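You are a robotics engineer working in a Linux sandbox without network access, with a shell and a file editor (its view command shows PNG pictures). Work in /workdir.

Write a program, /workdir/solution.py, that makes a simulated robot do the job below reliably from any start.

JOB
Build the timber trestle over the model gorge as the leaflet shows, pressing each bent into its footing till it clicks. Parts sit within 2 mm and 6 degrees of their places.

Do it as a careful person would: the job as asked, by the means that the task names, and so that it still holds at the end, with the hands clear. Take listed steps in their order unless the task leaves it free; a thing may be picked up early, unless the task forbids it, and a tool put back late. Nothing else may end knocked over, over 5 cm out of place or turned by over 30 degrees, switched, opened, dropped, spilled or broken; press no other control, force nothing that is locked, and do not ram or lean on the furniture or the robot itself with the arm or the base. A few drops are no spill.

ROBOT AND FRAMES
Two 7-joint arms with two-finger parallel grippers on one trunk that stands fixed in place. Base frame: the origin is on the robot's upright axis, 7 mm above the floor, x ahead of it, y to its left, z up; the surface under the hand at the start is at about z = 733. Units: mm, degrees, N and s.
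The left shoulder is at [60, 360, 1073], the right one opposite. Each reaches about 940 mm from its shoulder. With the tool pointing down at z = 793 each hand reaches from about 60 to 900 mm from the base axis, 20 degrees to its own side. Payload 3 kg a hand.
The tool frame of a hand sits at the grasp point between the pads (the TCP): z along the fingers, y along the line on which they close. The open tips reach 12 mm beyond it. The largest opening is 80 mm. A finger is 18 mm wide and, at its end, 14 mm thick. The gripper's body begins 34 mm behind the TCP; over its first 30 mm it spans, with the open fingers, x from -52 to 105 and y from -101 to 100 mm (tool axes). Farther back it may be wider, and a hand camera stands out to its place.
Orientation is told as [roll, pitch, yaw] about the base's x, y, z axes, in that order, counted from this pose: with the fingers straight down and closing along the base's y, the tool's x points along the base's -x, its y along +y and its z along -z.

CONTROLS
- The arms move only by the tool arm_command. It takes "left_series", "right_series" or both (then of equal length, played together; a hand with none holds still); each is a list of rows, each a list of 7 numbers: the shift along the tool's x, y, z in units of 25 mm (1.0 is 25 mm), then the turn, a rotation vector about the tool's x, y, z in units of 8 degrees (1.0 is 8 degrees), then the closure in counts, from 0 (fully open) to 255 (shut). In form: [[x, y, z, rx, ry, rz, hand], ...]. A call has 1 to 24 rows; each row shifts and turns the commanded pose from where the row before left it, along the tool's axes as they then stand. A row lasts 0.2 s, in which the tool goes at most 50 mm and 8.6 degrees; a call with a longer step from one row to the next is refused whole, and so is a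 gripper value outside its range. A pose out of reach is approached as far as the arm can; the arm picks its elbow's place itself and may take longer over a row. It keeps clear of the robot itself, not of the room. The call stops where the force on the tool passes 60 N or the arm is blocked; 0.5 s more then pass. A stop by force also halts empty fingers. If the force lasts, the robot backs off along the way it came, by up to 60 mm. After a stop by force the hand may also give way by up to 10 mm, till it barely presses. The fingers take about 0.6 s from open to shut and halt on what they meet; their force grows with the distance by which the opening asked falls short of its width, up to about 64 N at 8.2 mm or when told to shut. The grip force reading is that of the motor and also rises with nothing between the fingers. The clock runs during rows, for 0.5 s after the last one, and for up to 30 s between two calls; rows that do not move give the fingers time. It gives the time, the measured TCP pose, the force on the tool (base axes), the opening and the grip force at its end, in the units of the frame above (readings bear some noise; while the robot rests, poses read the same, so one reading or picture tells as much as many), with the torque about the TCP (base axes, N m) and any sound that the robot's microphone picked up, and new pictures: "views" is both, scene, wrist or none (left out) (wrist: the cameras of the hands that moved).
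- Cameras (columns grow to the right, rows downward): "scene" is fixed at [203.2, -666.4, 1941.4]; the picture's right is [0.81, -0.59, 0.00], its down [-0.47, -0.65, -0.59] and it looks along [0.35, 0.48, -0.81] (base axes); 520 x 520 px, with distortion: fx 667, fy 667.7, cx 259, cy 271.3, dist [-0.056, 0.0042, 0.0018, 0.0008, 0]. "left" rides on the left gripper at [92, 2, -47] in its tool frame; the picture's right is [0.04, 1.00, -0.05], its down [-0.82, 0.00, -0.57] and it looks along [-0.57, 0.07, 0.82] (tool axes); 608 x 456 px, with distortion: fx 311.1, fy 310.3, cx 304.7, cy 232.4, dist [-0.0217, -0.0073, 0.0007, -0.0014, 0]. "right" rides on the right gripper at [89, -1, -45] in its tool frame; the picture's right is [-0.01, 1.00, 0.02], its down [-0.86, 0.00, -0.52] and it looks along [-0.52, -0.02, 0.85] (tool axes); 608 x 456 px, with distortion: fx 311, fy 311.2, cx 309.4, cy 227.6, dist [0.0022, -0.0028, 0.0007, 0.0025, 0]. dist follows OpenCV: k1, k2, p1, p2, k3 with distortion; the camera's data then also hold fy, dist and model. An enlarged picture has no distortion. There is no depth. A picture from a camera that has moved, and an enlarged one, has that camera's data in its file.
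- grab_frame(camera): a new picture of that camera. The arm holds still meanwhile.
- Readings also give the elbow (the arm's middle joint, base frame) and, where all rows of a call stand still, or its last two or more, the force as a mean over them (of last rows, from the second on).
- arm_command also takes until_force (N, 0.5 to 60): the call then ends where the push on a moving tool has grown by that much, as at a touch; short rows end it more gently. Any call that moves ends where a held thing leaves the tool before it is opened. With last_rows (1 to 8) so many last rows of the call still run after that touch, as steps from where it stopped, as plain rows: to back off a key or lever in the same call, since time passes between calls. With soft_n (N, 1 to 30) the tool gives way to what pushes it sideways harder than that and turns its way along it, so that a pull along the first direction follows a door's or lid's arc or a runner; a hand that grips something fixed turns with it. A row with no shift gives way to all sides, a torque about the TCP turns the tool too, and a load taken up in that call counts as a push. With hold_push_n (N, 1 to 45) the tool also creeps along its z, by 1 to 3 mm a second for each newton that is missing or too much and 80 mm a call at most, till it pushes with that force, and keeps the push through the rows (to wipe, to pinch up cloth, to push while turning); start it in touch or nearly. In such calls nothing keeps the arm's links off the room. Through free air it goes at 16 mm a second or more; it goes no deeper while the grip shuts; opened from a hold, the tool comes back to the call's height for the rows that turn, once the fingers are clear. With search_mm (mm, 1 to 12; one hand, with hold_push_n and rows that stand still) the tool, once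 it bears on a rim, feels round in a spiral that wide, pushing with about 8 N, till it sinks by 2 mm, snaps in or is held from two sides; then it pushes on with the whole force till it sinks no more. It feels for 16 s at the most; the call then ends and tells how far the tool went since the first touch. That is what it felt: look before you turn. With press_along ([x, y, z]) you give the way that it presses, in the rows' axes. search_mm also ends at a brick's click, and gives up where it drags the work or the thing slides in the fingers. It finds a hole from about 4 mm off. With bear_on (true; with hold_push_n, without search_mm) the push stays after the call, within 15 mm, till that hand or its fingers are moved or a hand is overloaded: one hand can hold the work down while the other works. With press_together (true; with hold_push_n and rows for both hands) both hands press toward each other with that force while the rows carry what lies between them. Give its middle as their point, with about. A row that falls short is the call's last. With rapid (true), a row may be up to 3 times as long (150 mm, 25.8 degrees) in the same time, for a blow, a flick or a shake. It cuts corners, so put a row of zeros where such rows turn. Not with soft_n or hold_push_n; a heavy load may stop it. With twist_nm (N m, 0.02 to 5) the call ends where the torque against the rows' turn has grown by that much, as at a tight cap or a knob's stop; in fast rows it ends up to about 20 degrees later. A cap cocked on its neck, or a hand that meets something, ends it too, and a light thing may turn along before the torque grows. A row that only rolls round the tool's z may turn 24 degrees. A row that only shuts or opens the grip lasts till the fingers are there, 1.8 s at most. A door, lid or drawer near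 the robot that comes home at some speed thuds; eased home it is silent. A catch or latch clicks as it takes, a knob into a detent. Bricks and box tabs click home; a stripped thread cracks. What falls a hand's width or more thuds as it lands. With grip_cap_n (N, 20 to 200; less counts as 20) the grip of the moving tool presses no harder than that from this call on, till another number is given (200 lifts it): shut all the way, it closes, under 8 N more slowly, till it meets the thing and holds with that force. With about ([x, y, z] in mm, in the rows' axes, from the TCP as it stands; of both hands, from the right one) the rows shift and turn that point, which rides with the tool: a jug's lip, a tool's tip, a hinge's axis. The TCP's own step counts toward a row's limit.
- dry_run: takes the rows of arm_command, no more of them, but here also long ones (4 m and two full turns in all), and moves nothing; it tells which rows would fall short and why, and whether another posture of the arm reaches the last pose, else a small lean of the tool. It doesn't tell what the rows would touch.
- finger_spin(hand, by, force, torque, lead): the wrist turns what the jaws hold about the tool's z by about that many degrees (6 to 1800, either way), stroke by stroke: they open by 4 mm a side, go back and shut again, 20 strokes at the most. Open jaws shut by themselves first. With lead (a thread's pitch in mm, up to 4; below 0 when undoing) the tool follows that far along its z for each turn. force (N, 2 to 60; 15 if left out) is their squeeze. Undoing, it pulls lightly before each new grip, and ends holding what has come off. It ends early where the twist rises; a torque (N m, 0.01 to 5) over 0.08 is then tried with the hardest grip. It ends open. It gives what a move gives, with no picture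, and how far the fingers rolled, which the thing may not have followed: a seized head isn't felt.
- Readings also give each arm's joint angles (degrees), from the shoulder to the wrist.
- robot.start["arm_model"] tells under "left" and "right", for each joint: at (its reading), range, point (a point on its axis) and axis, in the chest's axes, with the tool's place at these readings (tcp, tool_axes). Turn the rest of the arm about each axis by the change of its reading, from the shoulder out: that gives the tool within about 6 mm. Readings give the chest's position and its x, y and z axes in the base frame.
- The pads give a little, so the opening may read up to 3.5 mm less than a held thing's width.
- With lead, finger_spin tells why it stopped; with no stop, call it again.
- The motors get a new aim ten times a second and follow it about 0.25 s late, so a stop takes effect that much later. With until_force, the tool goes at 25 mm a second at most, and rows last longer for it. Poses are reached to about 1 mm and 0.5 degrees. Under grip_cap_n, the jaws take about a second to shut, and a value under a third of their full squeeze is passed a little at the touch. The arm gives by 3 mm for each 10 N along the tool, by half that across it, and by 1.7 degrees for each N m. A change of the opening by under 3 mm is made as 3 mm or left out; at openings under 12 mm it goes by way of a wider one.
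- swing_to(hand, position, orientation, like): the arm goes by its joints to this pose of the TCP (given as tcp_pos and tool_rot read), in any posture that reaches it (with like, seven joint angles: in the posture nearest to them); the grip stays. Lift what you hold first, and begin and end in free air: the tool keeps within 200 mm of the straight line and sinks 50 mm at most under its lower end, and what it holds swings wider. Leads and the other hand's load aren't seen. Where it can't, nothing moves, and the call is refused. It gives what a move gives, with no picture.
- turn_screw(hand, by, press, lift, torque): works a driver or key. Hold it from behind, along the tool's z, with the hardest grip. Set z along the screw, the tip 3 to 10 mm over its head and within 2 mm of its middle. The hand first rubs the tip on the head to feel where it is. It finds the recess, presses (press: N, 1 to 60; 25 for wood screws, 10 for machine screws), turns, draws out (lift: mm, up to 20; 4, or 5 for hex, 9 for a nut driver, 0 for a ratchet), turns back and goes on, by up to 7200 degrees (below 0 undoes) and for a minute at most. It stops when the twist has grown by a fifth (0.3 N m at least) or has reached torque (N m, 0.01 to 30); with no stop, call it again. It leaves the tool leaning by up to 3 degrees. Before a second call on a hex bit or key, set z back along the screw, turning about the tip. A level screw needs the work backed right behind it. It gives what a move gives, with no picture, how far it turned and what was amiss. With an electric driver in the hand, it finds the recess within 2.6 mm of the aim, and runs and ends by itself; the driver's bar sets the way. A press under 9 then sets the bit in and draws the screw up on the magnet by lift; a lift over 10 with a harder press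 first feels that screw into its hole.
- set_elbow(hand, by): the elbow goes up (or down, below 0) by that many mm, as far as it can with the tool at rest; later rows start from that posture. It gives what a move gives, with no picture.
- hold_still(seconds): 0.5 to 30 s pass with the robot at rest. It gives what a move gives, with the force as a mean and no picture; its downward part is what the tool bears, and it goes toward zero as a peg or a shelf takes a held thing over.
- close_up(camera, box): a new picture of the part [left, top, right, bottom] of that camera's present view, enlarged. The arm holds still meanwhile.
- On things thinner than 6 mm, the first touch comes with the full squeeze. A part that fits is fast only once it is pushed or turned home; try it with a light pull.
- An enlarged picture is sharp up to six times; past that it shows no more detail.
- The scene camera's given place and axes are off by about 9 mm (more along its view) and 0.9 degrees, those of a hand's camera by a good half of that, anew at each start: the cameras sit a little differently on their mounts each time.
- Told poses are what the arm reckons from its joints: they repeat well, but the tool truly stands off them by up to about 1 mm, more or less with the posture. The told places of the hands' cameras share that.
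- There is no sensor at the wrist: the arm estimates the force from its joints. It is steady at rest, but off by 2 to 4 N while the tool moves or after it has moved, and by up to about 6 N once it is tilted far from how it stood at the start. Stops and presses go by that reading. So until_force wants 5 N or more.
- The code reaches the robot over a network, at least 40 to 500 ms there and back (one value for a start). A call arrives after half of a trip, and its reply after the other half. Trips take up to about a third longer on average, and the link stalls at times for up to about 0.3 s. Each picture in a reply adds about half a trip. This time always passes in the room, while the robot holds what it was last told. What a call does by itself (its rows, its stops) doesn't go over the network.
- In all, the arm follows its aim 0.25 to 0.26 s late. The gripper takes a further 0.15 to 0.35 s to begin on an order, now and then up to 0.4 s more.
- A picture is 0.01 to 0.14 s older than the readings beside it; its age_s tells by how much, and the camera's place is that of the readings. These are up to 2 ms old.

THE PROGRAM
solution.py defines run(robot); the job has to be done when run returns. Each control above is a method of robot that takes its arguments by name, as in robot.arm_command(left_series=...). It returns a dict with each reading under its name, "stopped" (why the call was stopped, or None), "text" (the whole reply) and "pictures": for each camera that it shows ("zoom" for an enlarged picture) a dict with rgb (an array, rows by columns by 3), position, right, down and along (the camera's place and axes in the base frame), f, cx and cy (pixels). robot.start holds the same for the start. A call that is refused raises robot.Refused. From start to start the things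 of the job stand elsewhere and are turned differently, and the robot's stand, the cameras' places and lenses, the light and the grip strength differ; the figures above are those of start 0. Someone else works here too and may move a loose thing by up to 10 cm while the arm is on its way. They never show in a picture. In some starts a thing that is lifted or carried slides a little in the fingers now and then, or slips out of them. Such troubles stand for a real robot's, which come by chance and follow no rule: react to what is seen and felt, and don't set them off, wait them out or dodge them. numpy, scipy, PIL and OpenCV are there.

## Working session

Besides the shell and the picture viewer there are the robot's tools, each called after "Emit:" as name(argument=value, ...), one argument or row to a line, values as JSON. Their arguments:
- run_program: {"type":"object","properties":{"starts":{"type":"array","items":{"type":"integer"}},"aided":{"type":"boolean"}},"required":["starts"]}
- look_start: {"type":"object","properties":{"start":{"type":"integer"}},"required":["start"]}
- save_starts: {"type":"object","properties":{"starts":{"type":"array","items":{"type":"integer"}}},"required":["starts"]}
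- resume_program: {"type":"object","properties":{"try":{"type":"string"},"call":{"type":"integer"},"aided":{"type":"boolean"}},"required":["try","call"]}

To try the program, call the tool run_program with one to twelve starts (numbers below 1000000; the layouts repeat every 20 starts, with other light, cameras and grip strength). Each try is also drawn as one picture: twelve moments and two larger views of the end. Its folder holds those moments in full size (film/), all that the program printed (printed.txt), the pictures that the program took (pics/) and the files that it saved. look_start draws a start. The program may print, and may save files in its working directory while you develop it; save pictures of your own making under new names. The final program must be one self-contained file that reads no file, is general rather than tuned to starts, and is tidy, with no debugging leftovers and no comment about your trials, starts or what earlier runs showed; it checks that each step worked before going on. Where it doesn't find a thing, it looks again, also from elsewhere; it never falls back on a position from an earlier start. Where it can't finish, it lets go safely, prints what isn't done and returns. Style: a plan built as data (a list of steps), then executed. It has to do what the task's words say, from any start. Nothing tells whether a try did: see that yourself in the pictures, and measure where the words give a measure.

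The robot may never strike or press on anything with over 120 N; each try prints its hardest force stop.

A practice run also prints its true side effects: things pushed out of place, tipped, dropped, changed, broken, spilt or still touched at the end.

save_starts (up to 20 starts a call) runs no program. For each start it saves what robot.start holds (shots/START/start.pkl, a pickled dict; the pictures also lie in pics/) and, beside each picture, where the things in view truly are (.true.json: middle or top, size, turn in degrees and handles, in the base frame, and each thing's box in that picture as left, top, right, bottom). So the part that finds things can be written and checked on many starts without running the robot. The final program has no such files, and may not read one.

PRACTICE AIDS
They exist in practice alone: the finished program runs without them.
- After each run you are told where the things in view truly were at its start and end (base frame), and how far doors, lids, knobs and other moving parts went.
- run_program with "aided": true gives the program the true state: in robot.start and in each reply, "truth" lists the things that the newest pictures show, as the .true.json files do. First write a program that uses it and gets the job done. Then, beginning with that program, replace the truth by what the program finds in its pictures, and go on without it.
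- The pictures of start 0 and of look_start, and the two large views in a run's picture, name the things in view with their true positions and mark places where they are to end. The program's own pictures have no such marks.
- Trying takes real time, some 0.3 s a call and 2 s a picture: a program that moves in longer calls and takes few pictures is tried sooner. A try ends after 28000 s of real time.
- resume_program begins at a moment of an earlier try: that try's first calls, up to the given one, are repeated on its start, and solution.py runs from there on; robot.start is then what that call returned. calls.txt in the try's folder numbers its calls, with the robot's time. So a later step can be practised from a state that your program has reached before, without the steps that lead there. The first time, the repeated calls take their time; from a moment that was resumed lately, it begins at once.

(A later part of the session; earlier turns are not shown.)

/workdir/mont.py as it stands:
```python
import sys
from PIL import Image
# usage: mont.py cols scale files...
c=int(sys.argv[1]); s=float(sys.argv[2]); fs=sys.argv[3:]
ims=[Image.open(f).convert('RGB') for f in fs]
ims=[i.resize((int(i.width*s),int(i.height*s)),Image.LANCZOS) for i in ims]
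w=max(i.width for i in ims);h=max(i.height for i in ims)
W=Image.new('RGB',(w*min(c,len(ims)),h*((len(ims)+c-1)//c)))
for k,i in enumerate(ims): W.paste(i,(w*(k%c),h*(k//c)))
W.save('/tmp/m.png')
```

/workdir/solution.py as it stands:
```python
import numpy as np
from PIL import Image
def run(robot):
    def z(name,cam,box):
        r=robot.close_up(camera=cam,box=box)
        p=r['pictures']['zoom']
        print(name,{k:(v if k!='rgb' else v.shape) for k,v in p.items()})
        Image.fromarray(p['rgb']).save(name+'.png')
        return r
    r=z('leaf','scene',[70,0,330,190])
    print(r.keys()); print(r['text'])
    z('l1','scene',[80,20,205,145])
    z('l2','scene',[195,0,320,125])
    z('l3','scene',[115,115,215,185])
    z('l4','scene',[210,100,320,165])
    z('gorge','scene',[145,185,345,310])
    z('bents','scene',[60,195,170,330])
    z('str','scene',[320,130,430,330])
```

View /tmp/m.png

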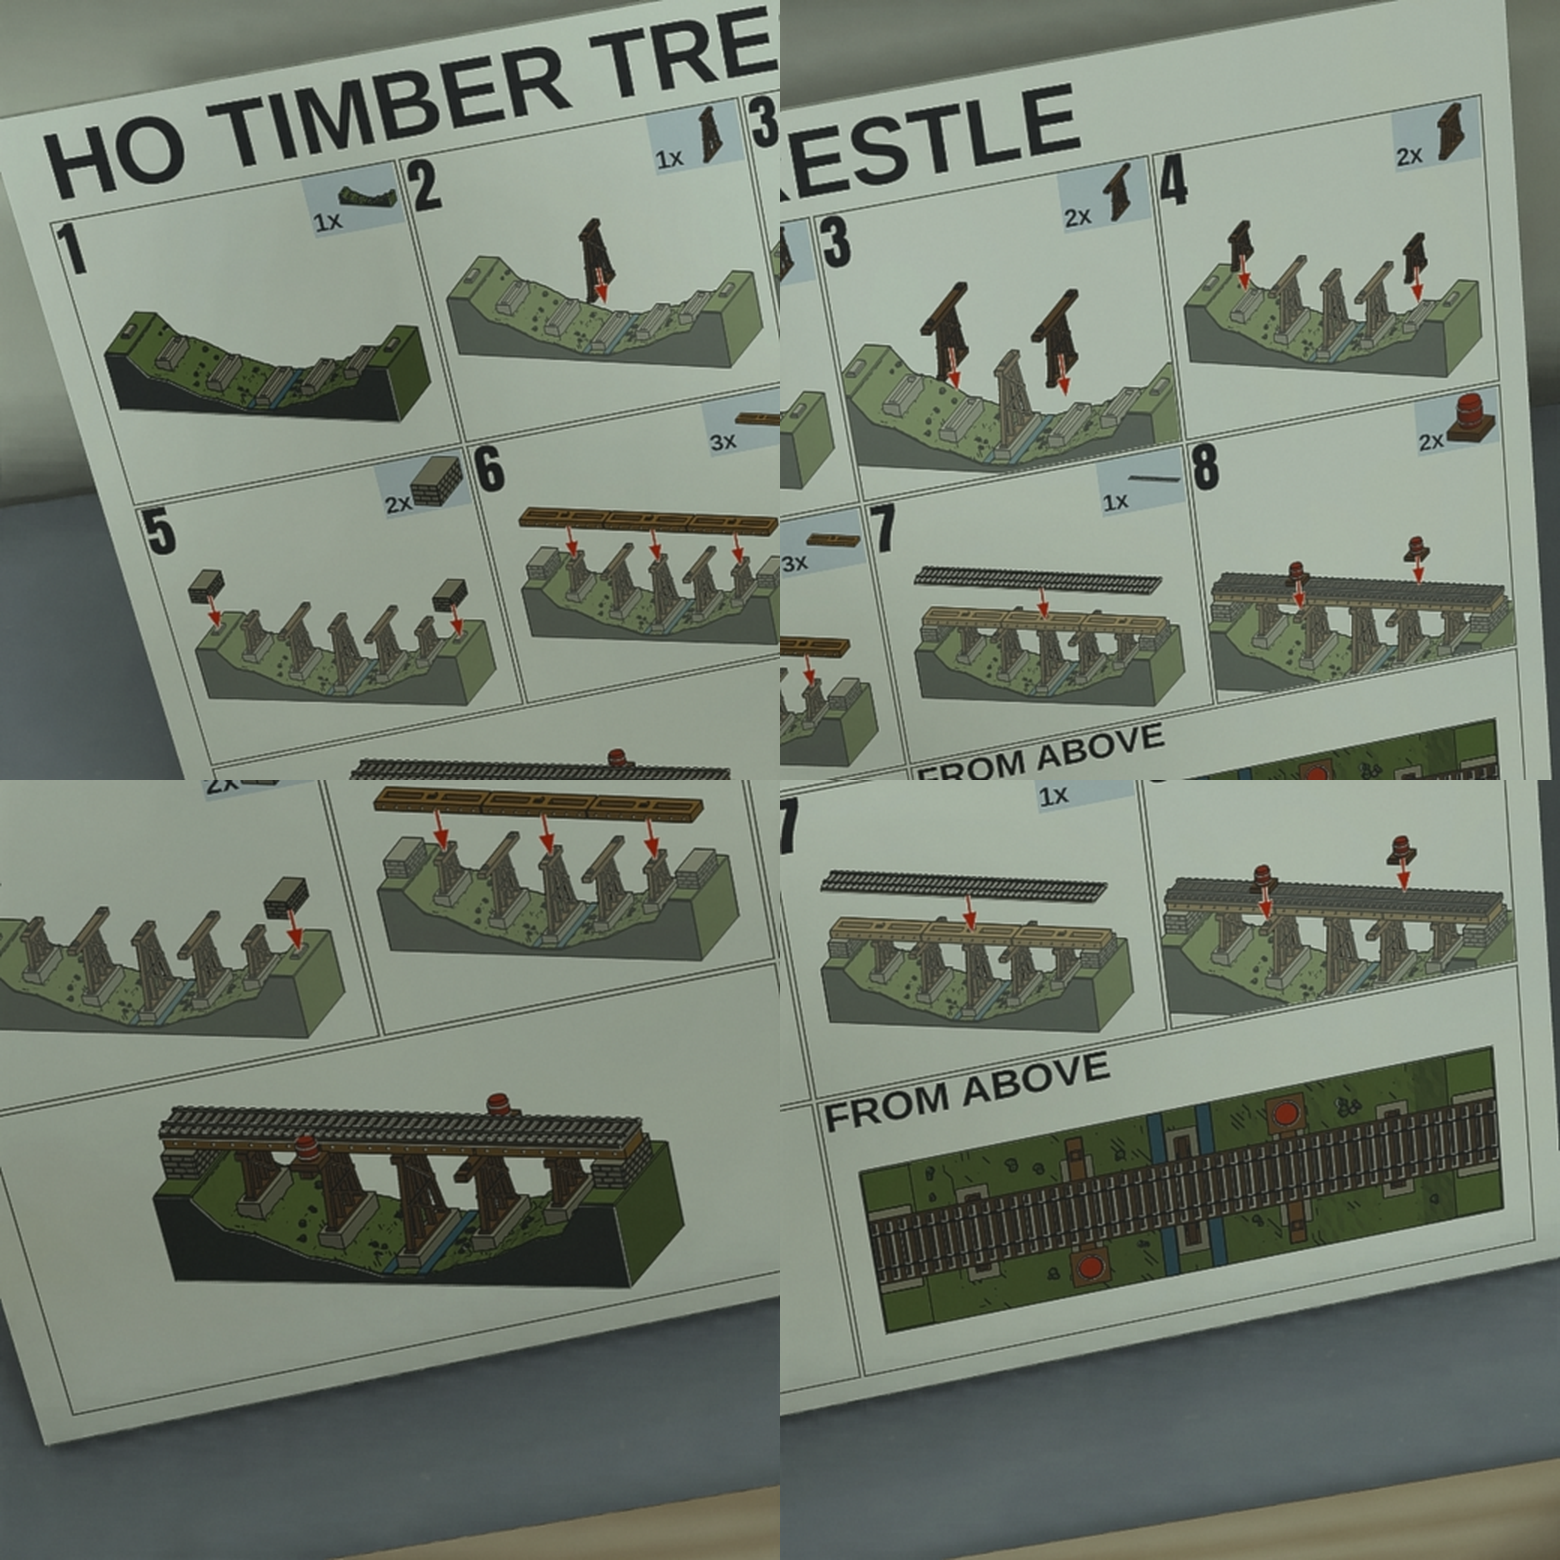

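```bash
cd /workdir && mkdir -p dev && cat > dev/xlib.py <<'EOF'
import numpy as np, cv2, pickle, json
from PIL import Image
from scipy.spatial.transform import Rotation as Rot
R0=np.diag([-1.,1.,-1.])
def rpy2R(r): return Rot.from_euler('xyz',r,degrees=True).as_matrix()@R0
def R2rpy(R): return Rot.from_matrix(R@R0.T).as_euler('xyz',degrees=True)
class X:
    def __init__(s,robot):
        s.r=robot; s.last=dict(robot.start); s.grip={'left':0,'right':0}; s.cmd={}; s.n=0
        s.truth=robot.start.get('truth')
        for h in s.grip: s.sync(h)
    def upd(s,r):
        s.last.update(r); return r
    def pose(s,h): return np.array(s.last[h+'_tcp_pos'],float),rpy2R(s.last[h+'_tool_rot'])
    def sync(s,h): s.cmd[h]=s.pose(h)
    def move(s,h,p=None,R=None,grip=None,step=40,pad=0,**kw):
        p0,Ra=s.pose(h)
        p=p0 if p is None else np.array(p,float)
        R=Ra if R is None else (rpy2R(R) if np.ndim(R)==1 else R)
        if grip is not None: s.grip[h]=grip
        rv=Rot.from_matrix(Ra.T@R).as_rotvec(degrees=True)
        n=int(max(1,np.ceil(np.linalg.norm(p-p0)/step),np.ceil(np.linalg.norm(rv)/8)))
        rows=[];Rc=Ra;dR=Rot.from_rotvec(rv/n,degrees=True).as_matrix()
        for i in range(n):
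            rows.append([*map(float,Rc.T@(p-p0)/n/25),*map(float,rv/n/8),s.grip[h]]);Rc=Rc@dR
        rows+=[[0]*6+[s.grip[h]]]*pad
        for k in range(0,len(rows),24):
            r=s.upd(s.r.arm_command(**{h+'_series':rows[k:k+24]},**kw))
            if r['stopped']: print('STOP',r['stopped']);break
        q,Rq=s.pose(h)
        print('move',h,np.round(p,1),'err',np.round(q-p,2),np.round(Rot.from_matrix(Rq@R.T).as_rotvec(degrees=True),2),'F',r[h+'_force'],'w',r[h+'_width'],'t',r['time_s'])
        return r
    def shot(s,name,cam,box=None):
        r=s.r.close_up(camera=cam,box=[float(b) for b in box]) if box is not None else s.r.grab_frame(camera=cam)
        p=r['pictures']['zoom' if box is not None else cam]
        p=dict(p); p['cam']=cam
        if cam!='scene': p['tcp']=s.pose(cam)
        p['truth']=r.get('truth')
        Image.fromarray(p['rgb']).save(name+'.png'); pickle.dump(p,open(name+'.pkl','wb'))
        return p
    def mount(s,h):
        c=s.r.start['pictures'][h]; p=np.array(s.r.start[h+'_tcp_pos']);R=rpy2R(s.r.start[h+'_tool_rot'])
        return R.T@(c['position']-p),R.T@np.array([c['right'],c['down'],c['along']]).T,c
    def aim(s,h,target,dist,rpy):
        t,Rc,c=s.mount(h);R=rpy2R(rpy)
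        s.move(h,np.array(target)-dist*(R@Rc)[:,2]-R@t,R)
    def zoom(s,name,h,target,size):
        t,Rc,c=s.mount(h);p,R=s.pose(h)
        v=(R@Rc).T@(np.array(target)-p-R@t)
        u=c['cx']+c['f']*v[0]/v[2];w=c['cy']+c['f']*v[1]/v[2];a=c['f']*size/2/v[2]
        return s.shot(name,h,[max(0,u-a),max(0,w-a*.75),min(608,u+a),min(456,w+a*.75)])
EOF
cat > dev/e1.py <<'EOF'
def run(robot):
    x=X(robot)
    print(robot.start['truth'][0])
    g=np.array([751,-106,784.])
    x.move('right',[500,-450,1050])
    x.aim('left',[730,140,780],330,[0,20,0])
    x.shot('a0','left')
    for i,t in enumerate([[670,198,770],[790,108,780],[676,89,787],[792,174,780]]):
        p=x.zoom(f'b{i}','left',t,110)
    print(p['rgb'].shape,p['f'])
    x.aim('left',[730,140,780],300,[0,-10,-70])
    x.shot('a1','left')
    for i,t in enumerate([[670,198,770],[790,108,780],[676,89,787],[792,174,780]]):
        p=x.zoom(f'c{i}','left',t,120)
    x.aim('left',g,330,[0,25,0])
    x.shot('a2','left')
    for i,d in enumerate([-115,-50,50,115]):
        p=x.zoom(f'g{i}','left',g+[0,d,0],120)
    x.move('left',[500,300,1050],[0,0,0])
    x.aim('right',[690,-346,755],280,[0,15,0])
    x.shot('a3','right')
    x.zoom('s0','right',[691,-346,755],120)
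    x.zoom('s1','right',[808,-292,758],70)
    x.zoom('s2','right',[581,-225,745],50)
    x.zoom('s3','right',[668,-203,762],130)
    r=x.move('right',[600,-300,1000],[0,0,0]); print(r['text'])
EOF
cat dev/xlib.py dev/e1.py > solution.py
```

```text
(no output)
```

Emit:
run_program(
  starts=[10],
  aided=true,
)

```text
start 10: the program ran to its end; ended at 27 s after 27 calls; force stops 0; side effects: none; picture: runs/003_start10/film.png
truly, at the start (base frame, mm): stone abutment middle [867.0, -448.0, 745.0], turned -61.0 degrees; fire barrel platform middle [552.0, -285.0, 745.0], turned -160.0 degrees; stone abutment middle [808.0, -292.0, 758.0], turned 74.0 degrees; fire barrel platform middle [581.0, -225.0, 745.0], turned -37.0 degrees; stringer span middle [634.0, -344.0, 755.0], turned -92.0 degrees; stringer span middle [691.0, -346.0, 755.0], turned -92.0 degrees; stringer span middle [748.0, -348.0, 755.0], turned -92.0 degrees; bridge track middle [668.0, -103.0, 762.0], turned -92.0 degrees; short trestle bent middle [670.0, 198.0, 770.0], turned 86.0 degrees; medium trestle bent middle [790.0, 108.0, 780.0], turned 91.0 degrees; tall trestle bent middle [676.0, 89.0, 787.0], turned 88.0 degrees; medium trestle bent middle [792.0, 174.0, 780.0], turned 88.0 degrees; short trestle bent middle [673.0, 120.0, 770.0], turned 87.0 degrees; rail cleaner bottle middle [959.0, 306.0, 812.0], turned 154.0 degrees; model gorge middle [751.0, -106.0, 784.0], turned -92.0 degrees; trestle board middle [729.0, -105.0, 747.0], turned -92.0 degrees
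truly, at the end (base frame, mm): stone abutment middle [867.0, -448.0, 745.0], turned -61.0 degrees; fire barrel platform middle [552.0, -285.0, 745.0], turned -160.0 degrees; stone abutment middle [808.0, -292.0, 758.0], turned 74.0 degrees; fire barrel platform middle [581.0, -225.0, 745.0], turned -37.0 degrees; stringer span middle [634.0, -344.0, 755.0], turned -92.0 degrees; stringer span middle [691.0, -346.0, 755.0], turned -92.0 degrees; stringer span middle [748.0, -348.0, 755.0], turned -92.0 degrees; bridge track middle [668.0, -103.0, 762.0], turned -92.0 degrees; short trestle bent middle [670.0, 198.0, 770.0], turned 86.0 degrees; medium trestle bent middle [790.0, 108.0, 780.0], turned 91.0 degrees; tall trestle bent middle [676.0, 89.0, 787.0], turned 88.0 degrees; medium trestle bent middle [792.0, 174.0, 780.0], turned 88.0 degrees; short trestle bent middle [673.0, 120.0, 770.0], turned 87.0 degrees; model gorge middle [751.0, -106.0, 784.0], turned -92.0 degrees; trestle board middle [729.0, -105.0, 747.0], turned -92.0 degrees; instant glue bottle middle [789.0, -571.0, 794.0], turned -8.0 degrees
{'name': 'stone abutment', 'centre': [867.0, -448.0, 745.0], 'size': [20.0, 41.0, 18.0], 'yaw': -61.0, 'tilt': 0, 'foot_top_z': [736.0, 753.0]}
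move right [ 500. -450. 1050.] err [ 0.   0.2 -0.5] [ 0.1 -0.  -0. ] F [0.1, 1.5, 1.6] w 80.0 t 1.3
move left [ 740.4  125.  1031. ] err [-4.14  3.73  0.01] [ 0.09 -1.2  -0.03] F [0.2, 0.2, -1.2] w 80.0 t 3.0
(454, 608, 3) 1896.3
move left [684.4 226.7 979.7] err [-0.47  0.36  0.68] [-0.  -0.  -0.1] F [-0.1, 0.1, -0.3] w 80.0 t 8.6
move left [ 783.3 -121.  1033.1] err [-44.68 155.03 -24.13] [ -9.6  -13.55 -29.88] F [0.4, 1.1, 0.0] w 80.0 t 13.7
move left [ 500.  300. 1050.] err [ 2.4 -0.3 -0.5] [ 0.1 -0.  -0.1] F [0.6, 1.2, 0.1] w 80.0 t 20.2
move right [ 685.3 -360.3  959.3] err [ 0.01  0.58 -0.31] [-0.19  0.1  -0.05] F [-0.6, 0.3, 1.2] w 80.0 t 22.1
move right [ 600. -300. 1000.] err [ 1.2 -1.   0.9] [-0.  -0.1 -0.2] F [-1.3, 0.9, 0.9] w 80.0 t 26.9
time_s: 26.9
left_tcp_pos: [502.1, 300.1, 1050.2]
left_tool_rot: [0.1, 0.0, -0.1]
left_force: [0.9, 0.1, 0.8]
left_wrist_torque: [0.02, -0.09, -0.04]
left_width: 80.0
left_finger_force: 0.1
left_joint angles: [4.8, -16.0, 2.9, 139.4, 0.8, 56.6, 7.0]
left_elbow: [52.1, 357.0, 1399.0]
right_tcp_pos: [601.2, -301.0, 1000.9]
right_tool_rot: [0.0, -0.1, -0.2]
right_force: [-1.3, 0.9, 0.9]
right_wrist_torque: [-0.23, -0.04, -0.07]
right_width: 80.0
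right_finger_force: 0.0
right_joint angles: [4.7, 4.0, 1.6, 124.5, -0.1, 51.4, 6.5]
right_elbow: [164.0, -348.9, 1382.1]
right joints allow a turn about the tool's z of: [110.0, -210.0]
chest position: [-0.1, 0.1, 1072.9]
chest axes: [[1.0, 0.0, 0.0], [0.0, 1.0, 0.0], [0.0, 0.0, 1.0]]
```

```bash
cd /workdir/runs/003_start10; python3 ../../mont.py 3 1 a0.png b1.png b2.png a1.png c0.png c1.png c2.png c3.png a2.png
```

```text
(no output)
```

View /tmp/m.png

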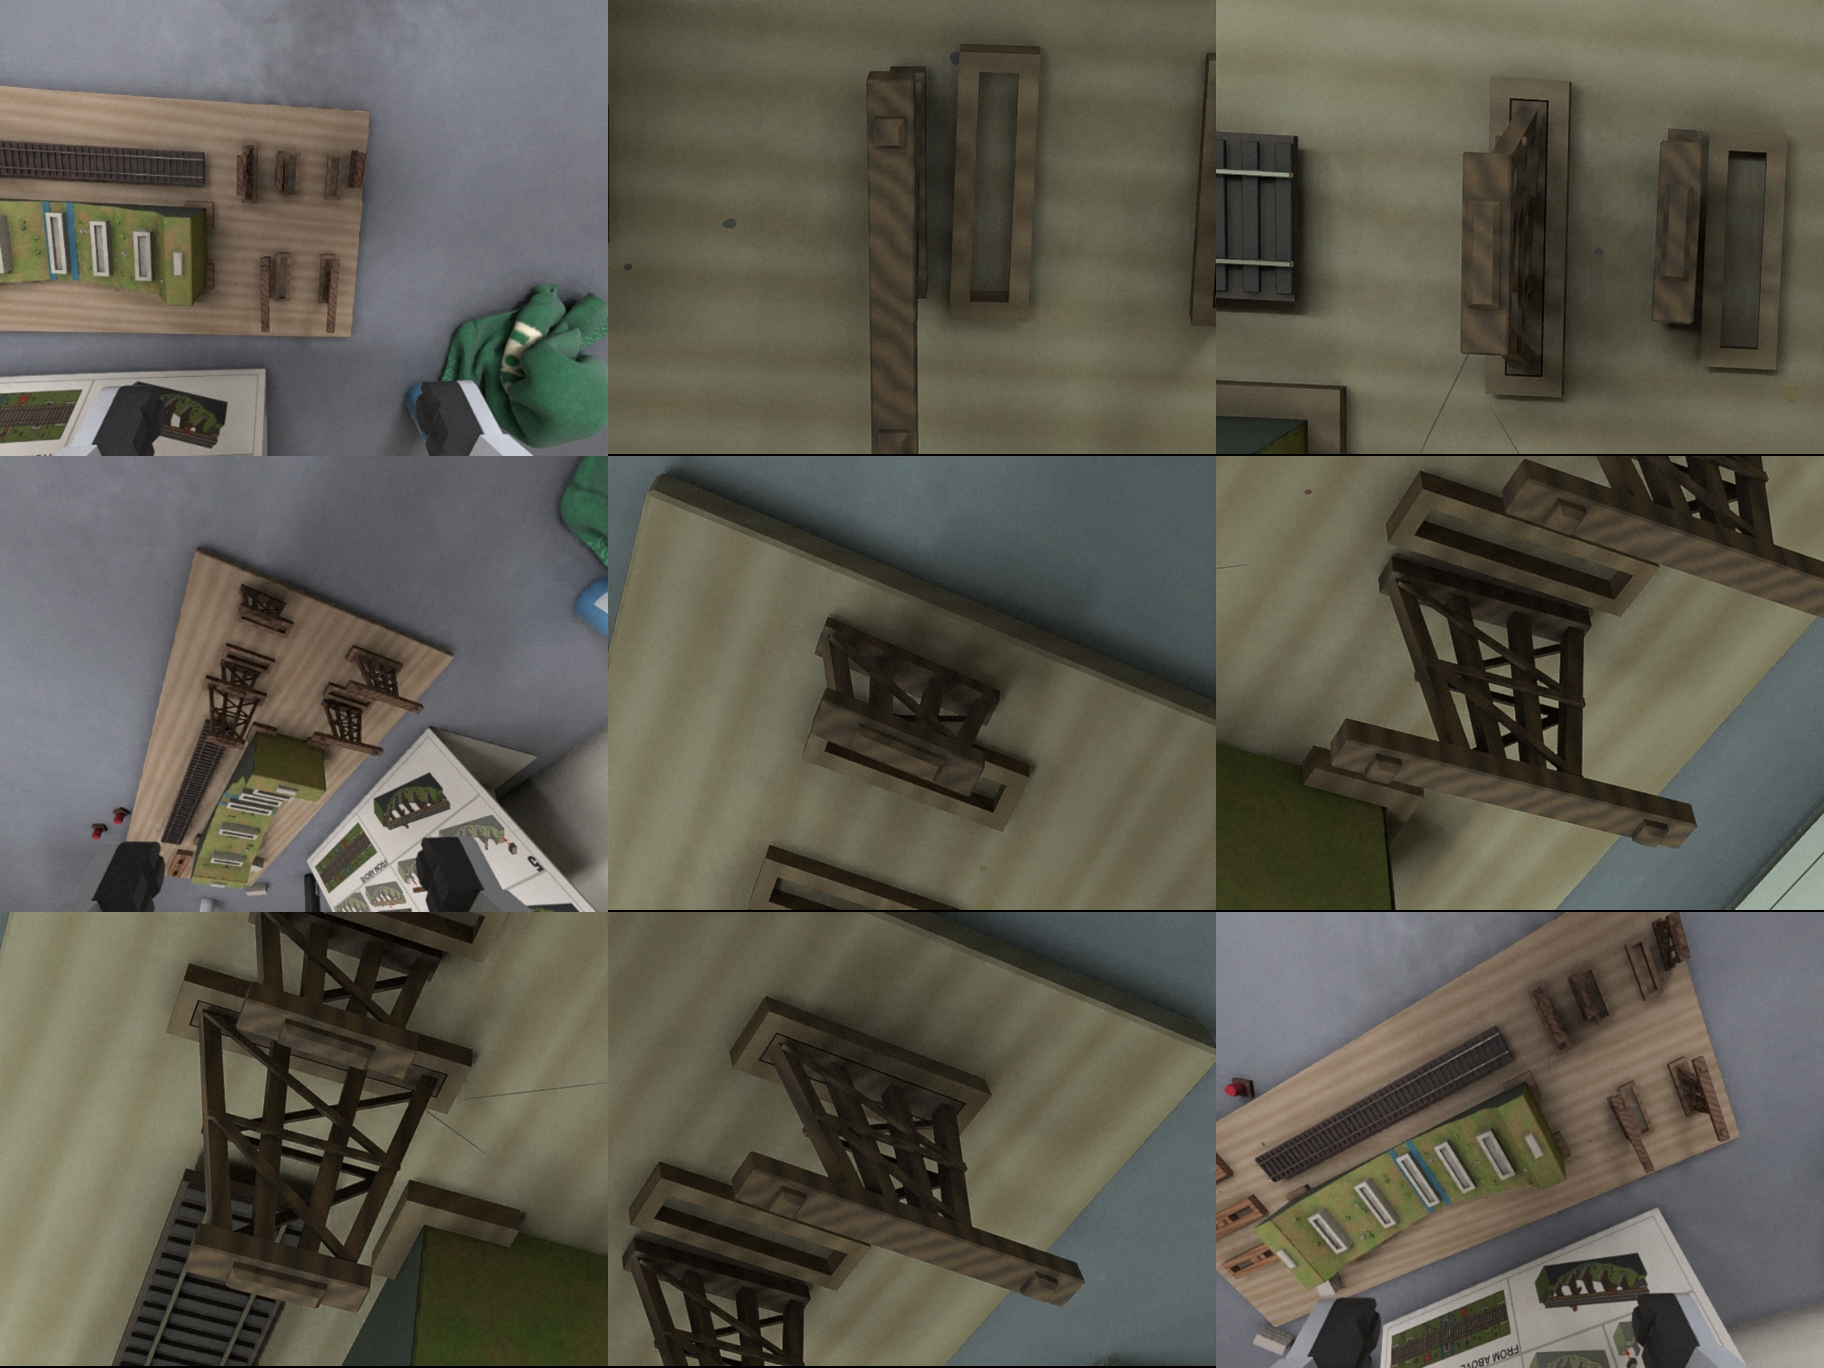

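```bash
cd /workdir/runs/003_start10; python3 ../../mont.py 3 1 g0.png g2.png g3.png a3.png s0.png s1.png s2.png s3.png
```

```text
(no output)
```

View /tmp/m.png

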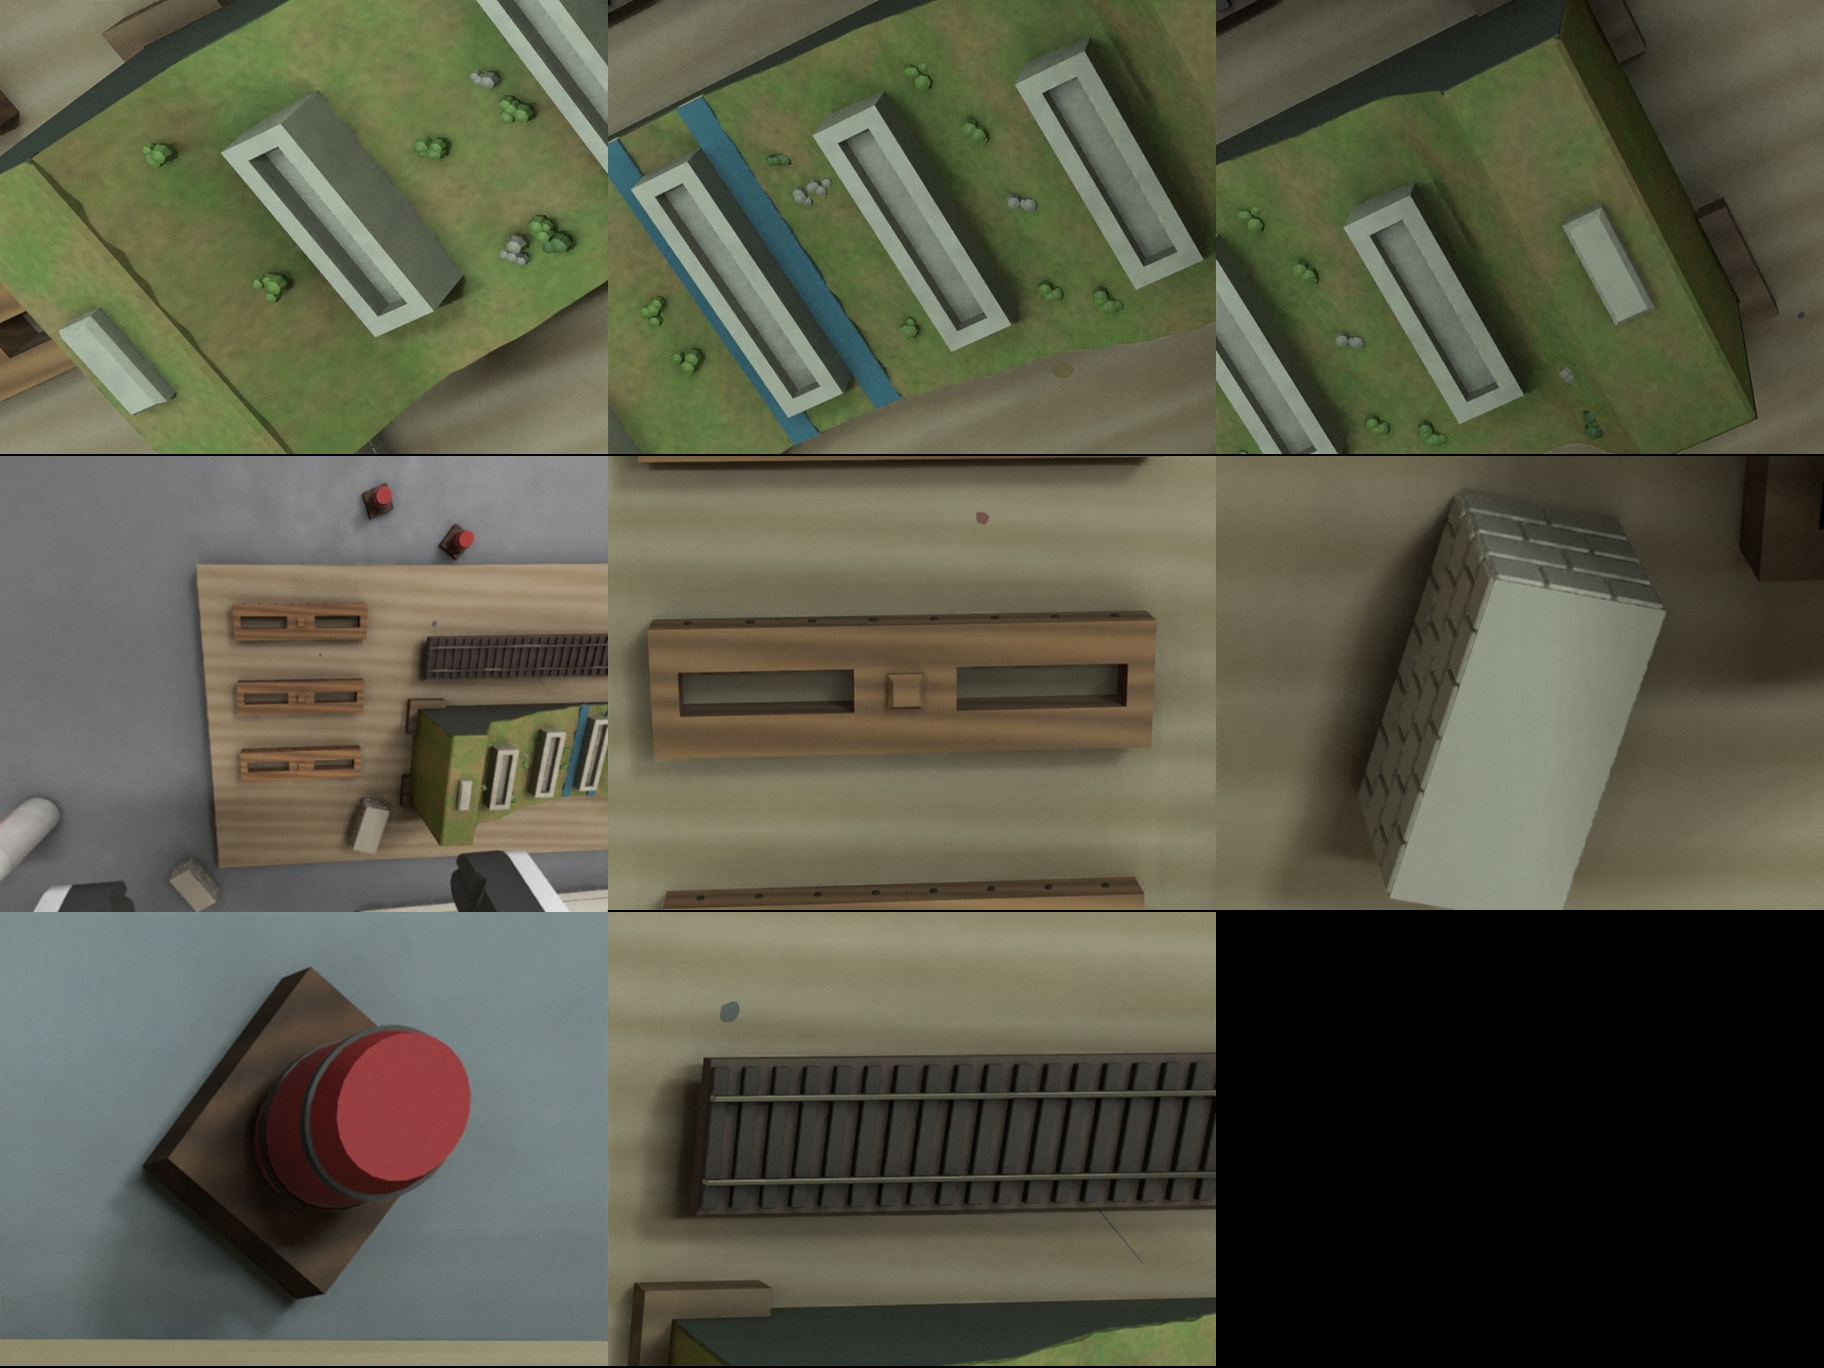

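View /workdir/runs/003_start10/film.png

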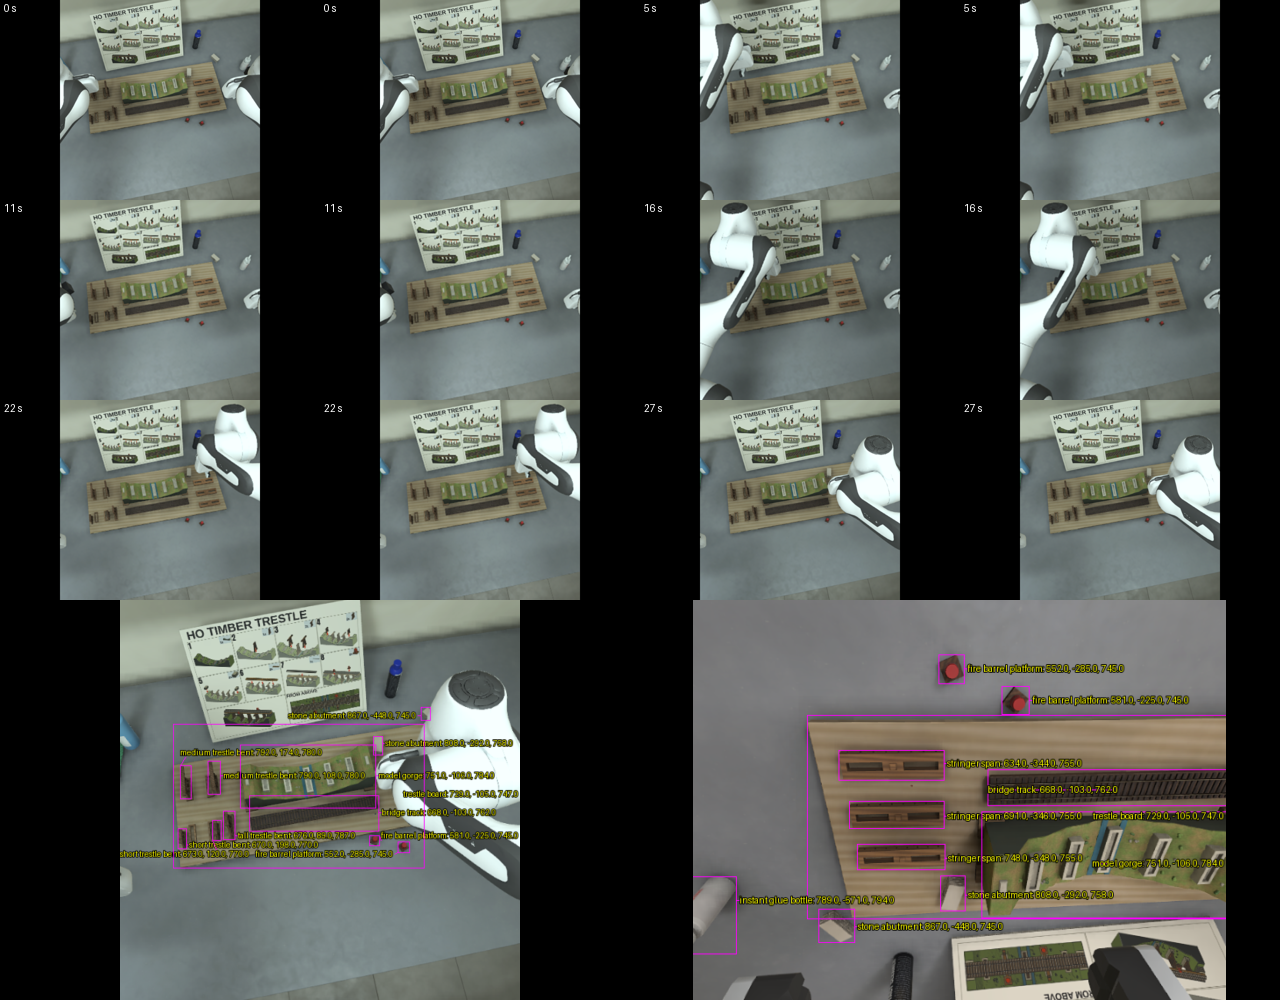

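Emit:
save_starts(
  starts=[20,21,22,23,24,25,26,27,28,29,30,31,32,33,34,35,36,37,38,39],
)

```text
shots/20: start.pkl, pics/000_scene.true.json, pics/000_right.true.json, pics/000_left.true.json
shots/21: start.pkl, pics/000_scene.true.json, pics/000_right.true.json, pics/000_left.true.json
shots/22: start.pkl, pics/000_scene.true.json, pics/000_right.true.json, pics/000_left.true.json
shots/23: start.pkl, pics/000_scene.true.json, pics/000_right.true.json, pics/000_left.true.json
shots/24: start.pkl, pics/000_scene.true.json, pics/000_right.true.json, pics/000_left.true.json
shots/25: start.pkl, pics/000_scene.true.json, pics/000_right.true.json, pics/000_left.true.json
shots/26: start.pkl, pics/000_scene.true.json, pics/000_right.true.json, pics/000_left.true.json
shots/27: start.pkl, pics/000_scene.true.json, pics/000_right.true.json, pics/000_left.true.json
shots/28: start.pkl, pics/000_scene.true.json, pics/000_right.true.json, pics/000_left.true.json
shots/29: start.pkl, pics/000_scene.true.json, pics/000_right.true.json, pics/000_left.true.json
shots/30: start.pkl, pics/000_scene.true.json, pics/000_right.true.json, pics/000_left.true.json
shots/31: start.pkl, pics/000_scene.true.json, pics/000_right.true.json, pics/000_left.true.json
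shots/32: start.pkl, pics/000_scene.true.json, pics/000_right.true.json, pics/000_left.true.json
shots/33: start.pkl, pics/000_scene.true.json, pics/000_right.true.json, pics/000_left.true.json
shots/34: start.pkl, pics/000_scene.true.json, pics/000_right.true.json, pics/000_left.true.json
shots/35: start.pkl, pics/000_scene.true.json, pics/000_right.true.json, pics/000_left.true.json
shots/36: start.pkl, pics/000_scene.true.json, pics/000_right.true.json, pics/000_left.true.json
shots/37: start.pkl, pics/000_scene.true.json, pics/000_right.true.json, pics/000_left.true.json
shots/38: start.pkl, pics/000_scene.true.json, pics/000_right.true.json, pics/000_left.true.json
shots/39: start.pkl, pics/000_scene.true.json, pics/000_right.true.json, pics/000_left.true.json
```

```bash
cd /workdir && cat > dev/lay.py <<'EOF'
import json,glob,sys,numpy as np
def things(i):
    d={}
    for f in glob.glob(f'/workdir/shots/{i}/pics/*.true.json'):
        for t in json.load(open(f))['things']:
            d[(t['name'],tuple(t.get('centre',t.get('top',[]))))]=t
    return [d[k] for k in sorted(d)]
if __name__=='__main__':
  for i in map(int,sys.argv[1:]):
    T=things(i)
    g=[t for t in T if t['name']=='model gorge']
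    if not g: print(i,'nogorge',[(t['name'][:8],t['centre'],t['tilt']) for t in T if 'bent' not in t['name']]);continue
    g=g[0];s=g['size'][0]/288
    o=f"{i} G{[int(v) for v in g['centre']]} y{g['yaw']+90:.0f} s{s:.3f} "
    for t in T:
        n=t['name']
        if 'abut' in n or 'barrel' in n or t['tilt'] or 'leaf' in n:
            o+=f" {n.split()[1][0].upper()}({t['centre'][0]:.0f},{t['centre'][1]:.0f},{t['foot_top_z'][0]-g['foot_top_z'][0]:.0f} y{t['yaw']:.0f}"+(f" T{t['tilt']}" if t['tilt'] else '')+')'
    print(o)
EOF
python3 dev/lay.py $(for i in $(seq 0 19); do echo $i $((i+20)); done)
```

```text
0 G[713, 13, 779] y6 s0.972  B(490,-77,-13 y-86) B(536,-210,-13 y-104) A(792,-232,0 y-142) A(872,-280,-13 y-152)
20 G[713, 13, 779] y6 s0.972  B(490,-77,-13 y-86) B(536,-210,-13 y-104) A(792,-232,0 y-142) A(872,-280,-13 y-152)
1 G[711, -38, 784] y0 s1.035  B(543,-233,-13 y103) B(566,64,0 y85) A(773,-325,0 y-164) A(809,-165,0 y-51)
21 G[711, -38, 784] y0 s1.035  B(543,-233,-13 y103) B(566,64,0 y85) A(773,-325,0 y-164) A(809,-165,0 y-51)
2 G[663, -10, 791] y-2 s1.028  B(497,2,-13 y-9) B(538,122,0 y-153) A(708,-310,0 y-70) A(808,-241,-13 y-136)
22 G[663, -10, 791] y-3 s1.028  B(497,1,-13 y-9) B(538,122,0 y-153) A(708,-310,0 y-70) A(808,-241,-13 y-136) L(913,-13,-13 y-92)
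3 G[667, -60, 787] y-3 s1.003  B(482,-263,-13 y-34) B(559,205,0 y55) A(735,-157,0 y177) A(786,-229,-13 y-68 T90) L(899,-86,-13 y-91)
23 G[667, -60, 787] y-3 s1.003  B(481,-263,-13 y-34) B(560,205,0 y55) A(735,-158,0 y177) A(789,-234,-13 y106 T90) L(899,-87,-13 y-91)
4 G[662, -75, 788] y-4 s1.003  B(527,14,0 y137) B(578,265,-17 y173 T104) A(734,-268,0 y28) A(771,-242,-14 y-8 T90)
24 G[662, -75, 788] y-4 s1.003  B(527,14,0 y137) B(575,270,-17 y157 T104) A(734,-268,0 y28) A(776,-235,-14 y-94 T90)
5 G[722, 23, 782] y-6 s1.021  B(590,9,0 y7) B(596,131,0 y-120) A(704,-316,-14 y20) A(774,-273,0 y15) L(960,8,-14 y-90)
25 G[722, 23, 782] y-6 s1.021  B(590,9,0 y7) B(596,131,0 y-120) A(704,-316,-14 y20) A(774,-273,0 y15)
6 G[738, 15, 782] y4 s0.962  B(552,127,-13 y-176) B(561,-212,-13 y45) A(807,-339,-13 y160) A(837,-251,0 y161)
26 G[738, 15, 782] y4 s0.962  B(552,127,-13 y-176) B(561,-212,-13 y45) A(807,-339,-13 y160) A(837,-250,0 y161)
7 G[736, 35, 788] y6 s0.969  B(567,151,-13 y152) B(650,370,-13 y-27) A(822,-73,0 y123) A(845,-279,-13 y130)
27 G[736, 35, 788] y6 s0.969  B(566,151,-13 y152) B(650,370,-13 y-27) A(822,-73,0 y123) A(845,-278,-13 y130)
8 G[736, 31, 780] y1 s0.965  B(512,-67,-13 y104) B(610,225,0 y-142) A(817,-92,0 y120) A(839,-289,-13 y-136 T90)
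28 G[736, 31, 780] y1 s0.965  B(512,-67,-13 y104) B(610,225,0 y-142) A(817,-92,0 y120) A(845,-285,-13 y66 T90)
9 G[690, -64, 784] y-1 s1.007  B(520,227,-14 y-108) B(523,-87,-14 y-103) A(781,-195,0 y23) A(822,-353,-14 y134)
29 G[690, -64, 784] y-1 s1.007  B(520,227,-14 y-108) B(523,-87,-14 y-103) A(781,-195,0 y23) A(822,-353,-14 y134)
10 G[751, -106, 784] y-2 s1.028  B(552,-285,-14 y-160) B(581,-225,-14 y-37) A(808,-292,0 y74) A(867,-448,-14 y-61)
30 G[751, -106, 784] y-2 s1.028  B(552,-285,-14 y-160) B(581,-225,-14 y-37) A(808,-292,0 y74) A(867,-448,-14 y-61)
11 G[715, 16, 792] y6 s1.021  B(545,-213,-13 y-127) B(566,73,0 y115) A(797,-279,0 y-103) A(828,-140,0 y16)
31 G[715, 16, 792] y6 s1.021  B(545,-213,-13 y-127) B(566,73,0 y115) A(797,-279,0 y-103) A(828,-140,0 y16)
12 nogorge [('bridge t', [649.0, 103.0, 759.0], 0), ('fire bar', [566.0, -73.0, 743.0], 0), ('fire bar', [687.0, 297.0, 756.0], 0), ('stone ab', [806.0, -124.0, 756.0], 0), ('stone ab', [809.0, 71.0, 756.0], 0), ('stringer', [636.0, -126.0, 753.0], 0), ('stringer', [690.0, -123.0, 753.0], 0), ('stringer', [743.0, -120.0, 753.0], 0)]
32 G[727, 108, 780] y3 s0.969  B(566,-73,-13 y-81) B(687,297,0 y-56) A(806,-124,0 y73) A(809,71,0 y-105)
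13 G[712, -83, 789] y2 s1.003  B(535,179,-14 y-68) B(671,214,0 y-175) A(767,-426,-14 y-107) A(817,-231,0 y122)
33 G[712, -83, 789] y2 s1.003  B(535,179,-14 y-68) B(671,214,0 y-175) A(767,-426,-14 y-107) A(817,-231,0 y122)
14 G[738, 7, 785] y1 s0.972  B(537,-203,-13 y-17) B(570,27,-16 y-112 T104) A(773,-322,-13 y85) A(853,-74,-13 y80 T25)
34 G[738, 7, 785] y1 s0.972  B(537,-203,-13 y-17) B(581,28,-16 y-102 T104) A(773,-322,-13 y85) A(853,-74,-13 y80 T25)
15 G[711, -96, 785] y2 s1.007  B(530,19,-14 y140) B(553,237,-14 y0) A(821,-385,0 y-133) A(868,-329,-14 y133)
35 G[711, -96, 785] y2 s1.007  B(530,20,-14 y140) B(553,238,-14 y0) A(821,-384,0 y-133) A(868,-329,-14 y133)
16 G[748, -129, 793] y-5 s1.035  B(524,-258,-14 y-81) B(560,-223,-14 y-127) A(845,-53,0 y28) A(877,-423,-14 y174)
36 G[748, -129, 793] y-5 s1.035  B(524,-258,-14 y-81) B(560,-223,-14 y-127) A(845,-53,0 y28) A(877,-423,-14 y174)
17 G[682, -62, 793] y-2 s1.007  B(466,-257,-13 y115) B(541,279,-13 y165) A(786,-413,-13 y93) A(792,-287,-13 y-9)
37 G[682, -62, 793] y-2 s1.007  B(466,-257,-13 y115) B(541,279,-13 y165) A(786,-413,-13 y93) A(792,-287,-13 y-9)
18 G[738, -77, 780] y2 s0.962  B(505,-24,-13 y11) B(608,284,-13 y94) A(815,-334,0 y-35) A(908,-326,-13 y152)
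38 G[738, -77, 780] y2 s0.962  B(505,-24,-13 y11) B(608,284,-13 y94) A(815,-334,0 y-35) A(908,-326,-13 y152)
19 G[686, -20, 784] y-2 s0.969  B(474,-81,-13 y22) B(504,65,-13 y-145) A(701,-364,-13 y152) A(807,-267,-13 y-138)
39 G[686, -20, 784] y-2 s0.969  B(474,-81,-13 y22) B(504,66,-13 y-145) A(701,-363,-13 y152) A(808,-266,-13 y-138)
```

```bash
cd /workdir
python3 - <<'EOF'
import sys;sys.path.insert(0,'dev')
from lay import *
for i in range(20):
    T={t['name']:t for t in things(i)+things(i+20) if not any(k in t['name'] for k in('bent','abut','barrel','stringer','track','gorge','board'))}
    print(i,[(n[:9],[int(v) for v in t['centre']],[int(v) for v in t['size']]) for n,t in T.items()])
EOF
cat > dev/e2.py <<'EOF'
def run(robot):
    x=X(robot)
    T=robot.start['truth']
    g=np.array([t for t in T if t['name']=='model gorge'][0]['centre'])
    x.move('right',[450,-450,1050])
    # small move semantics
    for d in ([0,0,0],[0,0,0],[.3,0,0],[.3,0,0],[0,.3,0],[0,.3,0],[0,0,.3],[-.3,-.3,-.3],[2,0,0],[0,0,0],[-2,0,0]):
        x.move('left',x.pose('left')[0]+d)
    for h,sg in (('left',1),('right',-1)):
        k=0
        for dist,rpy,off in ((300,[0,0,0],0),(260,[0,10,-40*sg],30),(260,[0,-12,40*sg],30),(250,[0,-10,-80*sg],0),(240,[-20*sg,-10,0],0),(190,[0,0,0],50)):
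            x.aim(h,g+[0,off*sg,0],dist,rpy)
            x.upd(robot.hold_still(seconds=0.5)); print(x.pose(h)[0],x.last[h+'_tool_rot'],x.last[h+'_joint angles'])
            x.zoom(f'{h}{k}a',h,g+[0,70,0],170)
            x.zoom(f'{h}{k}b',h,g+[0,-70,0],170)
            k+=1
        x.shot(h+'full',h); p=x.shot(h+'fullz',h,[0,0,608,456]); print(p['f'],p['cx'],p['cy'],p['rgb'].shape)
        x.move(h,[450,sg*400,1050],[0,0,0])
    x.move('right',[520,-100,950],[0,0,0])
    x.aim('left',[520,-100,1000],330,[0,-55,-90])
    x.shot('h0','left'); x.zoom('h1','left',[490,-100,1020],300);x.zoom('h2','left',[520,-100,965],100)
    print(x.pose('right'))
    x.move('right',[520,-100,950],[0,0,-90],grip=180,pad=4)
    x.zoom('h3','left',[520,-100,1020],300);x.zoom('h4','left',[520,-100,965],100)
    print(x.pose('right'))
    x.shot('h5','right')
EOF
cat dev/xlib.py dev/e2.py > solution.py
```

```text
0 [('contact c', [635, 453, 798], [32, 32, 130])]
1 [('contact c', [908, 413, 801], [32, 32, 130]), ('rail clea', [927, 252, 811], [42, 42, 151])]
2 [('trestle l', [913, -13, 875], [419, 192, 265])]
3 [('trestle l', [899, -87, 865], [398, 182, 251])]
4 [('contact c', [665, 328, 806], [32, 32, 130]), ('rail clea', [867, 365, 816], [42, 42, 151])]
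5 [('trestle l', [960, 8, 864], [410, 188, 259])]
6 [('contact c', [685, -489, 802], [32, 32, 130])]
7 [('rail clea', [732, 453, 818], [42, 42, 151])]
8 [('instant g', [829, -440, 793], [31, 31, 117])]
9 [('contact c', [870, 351, 802], [32, 32, 130])]
10 [('rail clea', [959, 306, 812], [42, 42, 151]), ('instant g', [789, -571, 794], [31, 31, 117])]
11 [('contact c', [686, -492, 809], [32, 32, 130])]
12 [('instant g', [734, 533, 793], [31, 31, 117])]
13 []
14 []
15 []
16 [('contact c', [791, 369, 810], [32, 32, 130]), ('rail clea', [481, -553, 820], [42, 42, 151])]
17 [('rail clea', [540, -490, 822], [42, 42, 151])]
18 [('rail clea', [766, -485, 811], [42, 42, 151])]
19 [('contact c', [484, 388, 804], [32, 32, 130]), ('rail clea', [661, 430, 814], [42, 42, 151]), ('instant g', [816, -468, 797], [31, 31, 117])]
```

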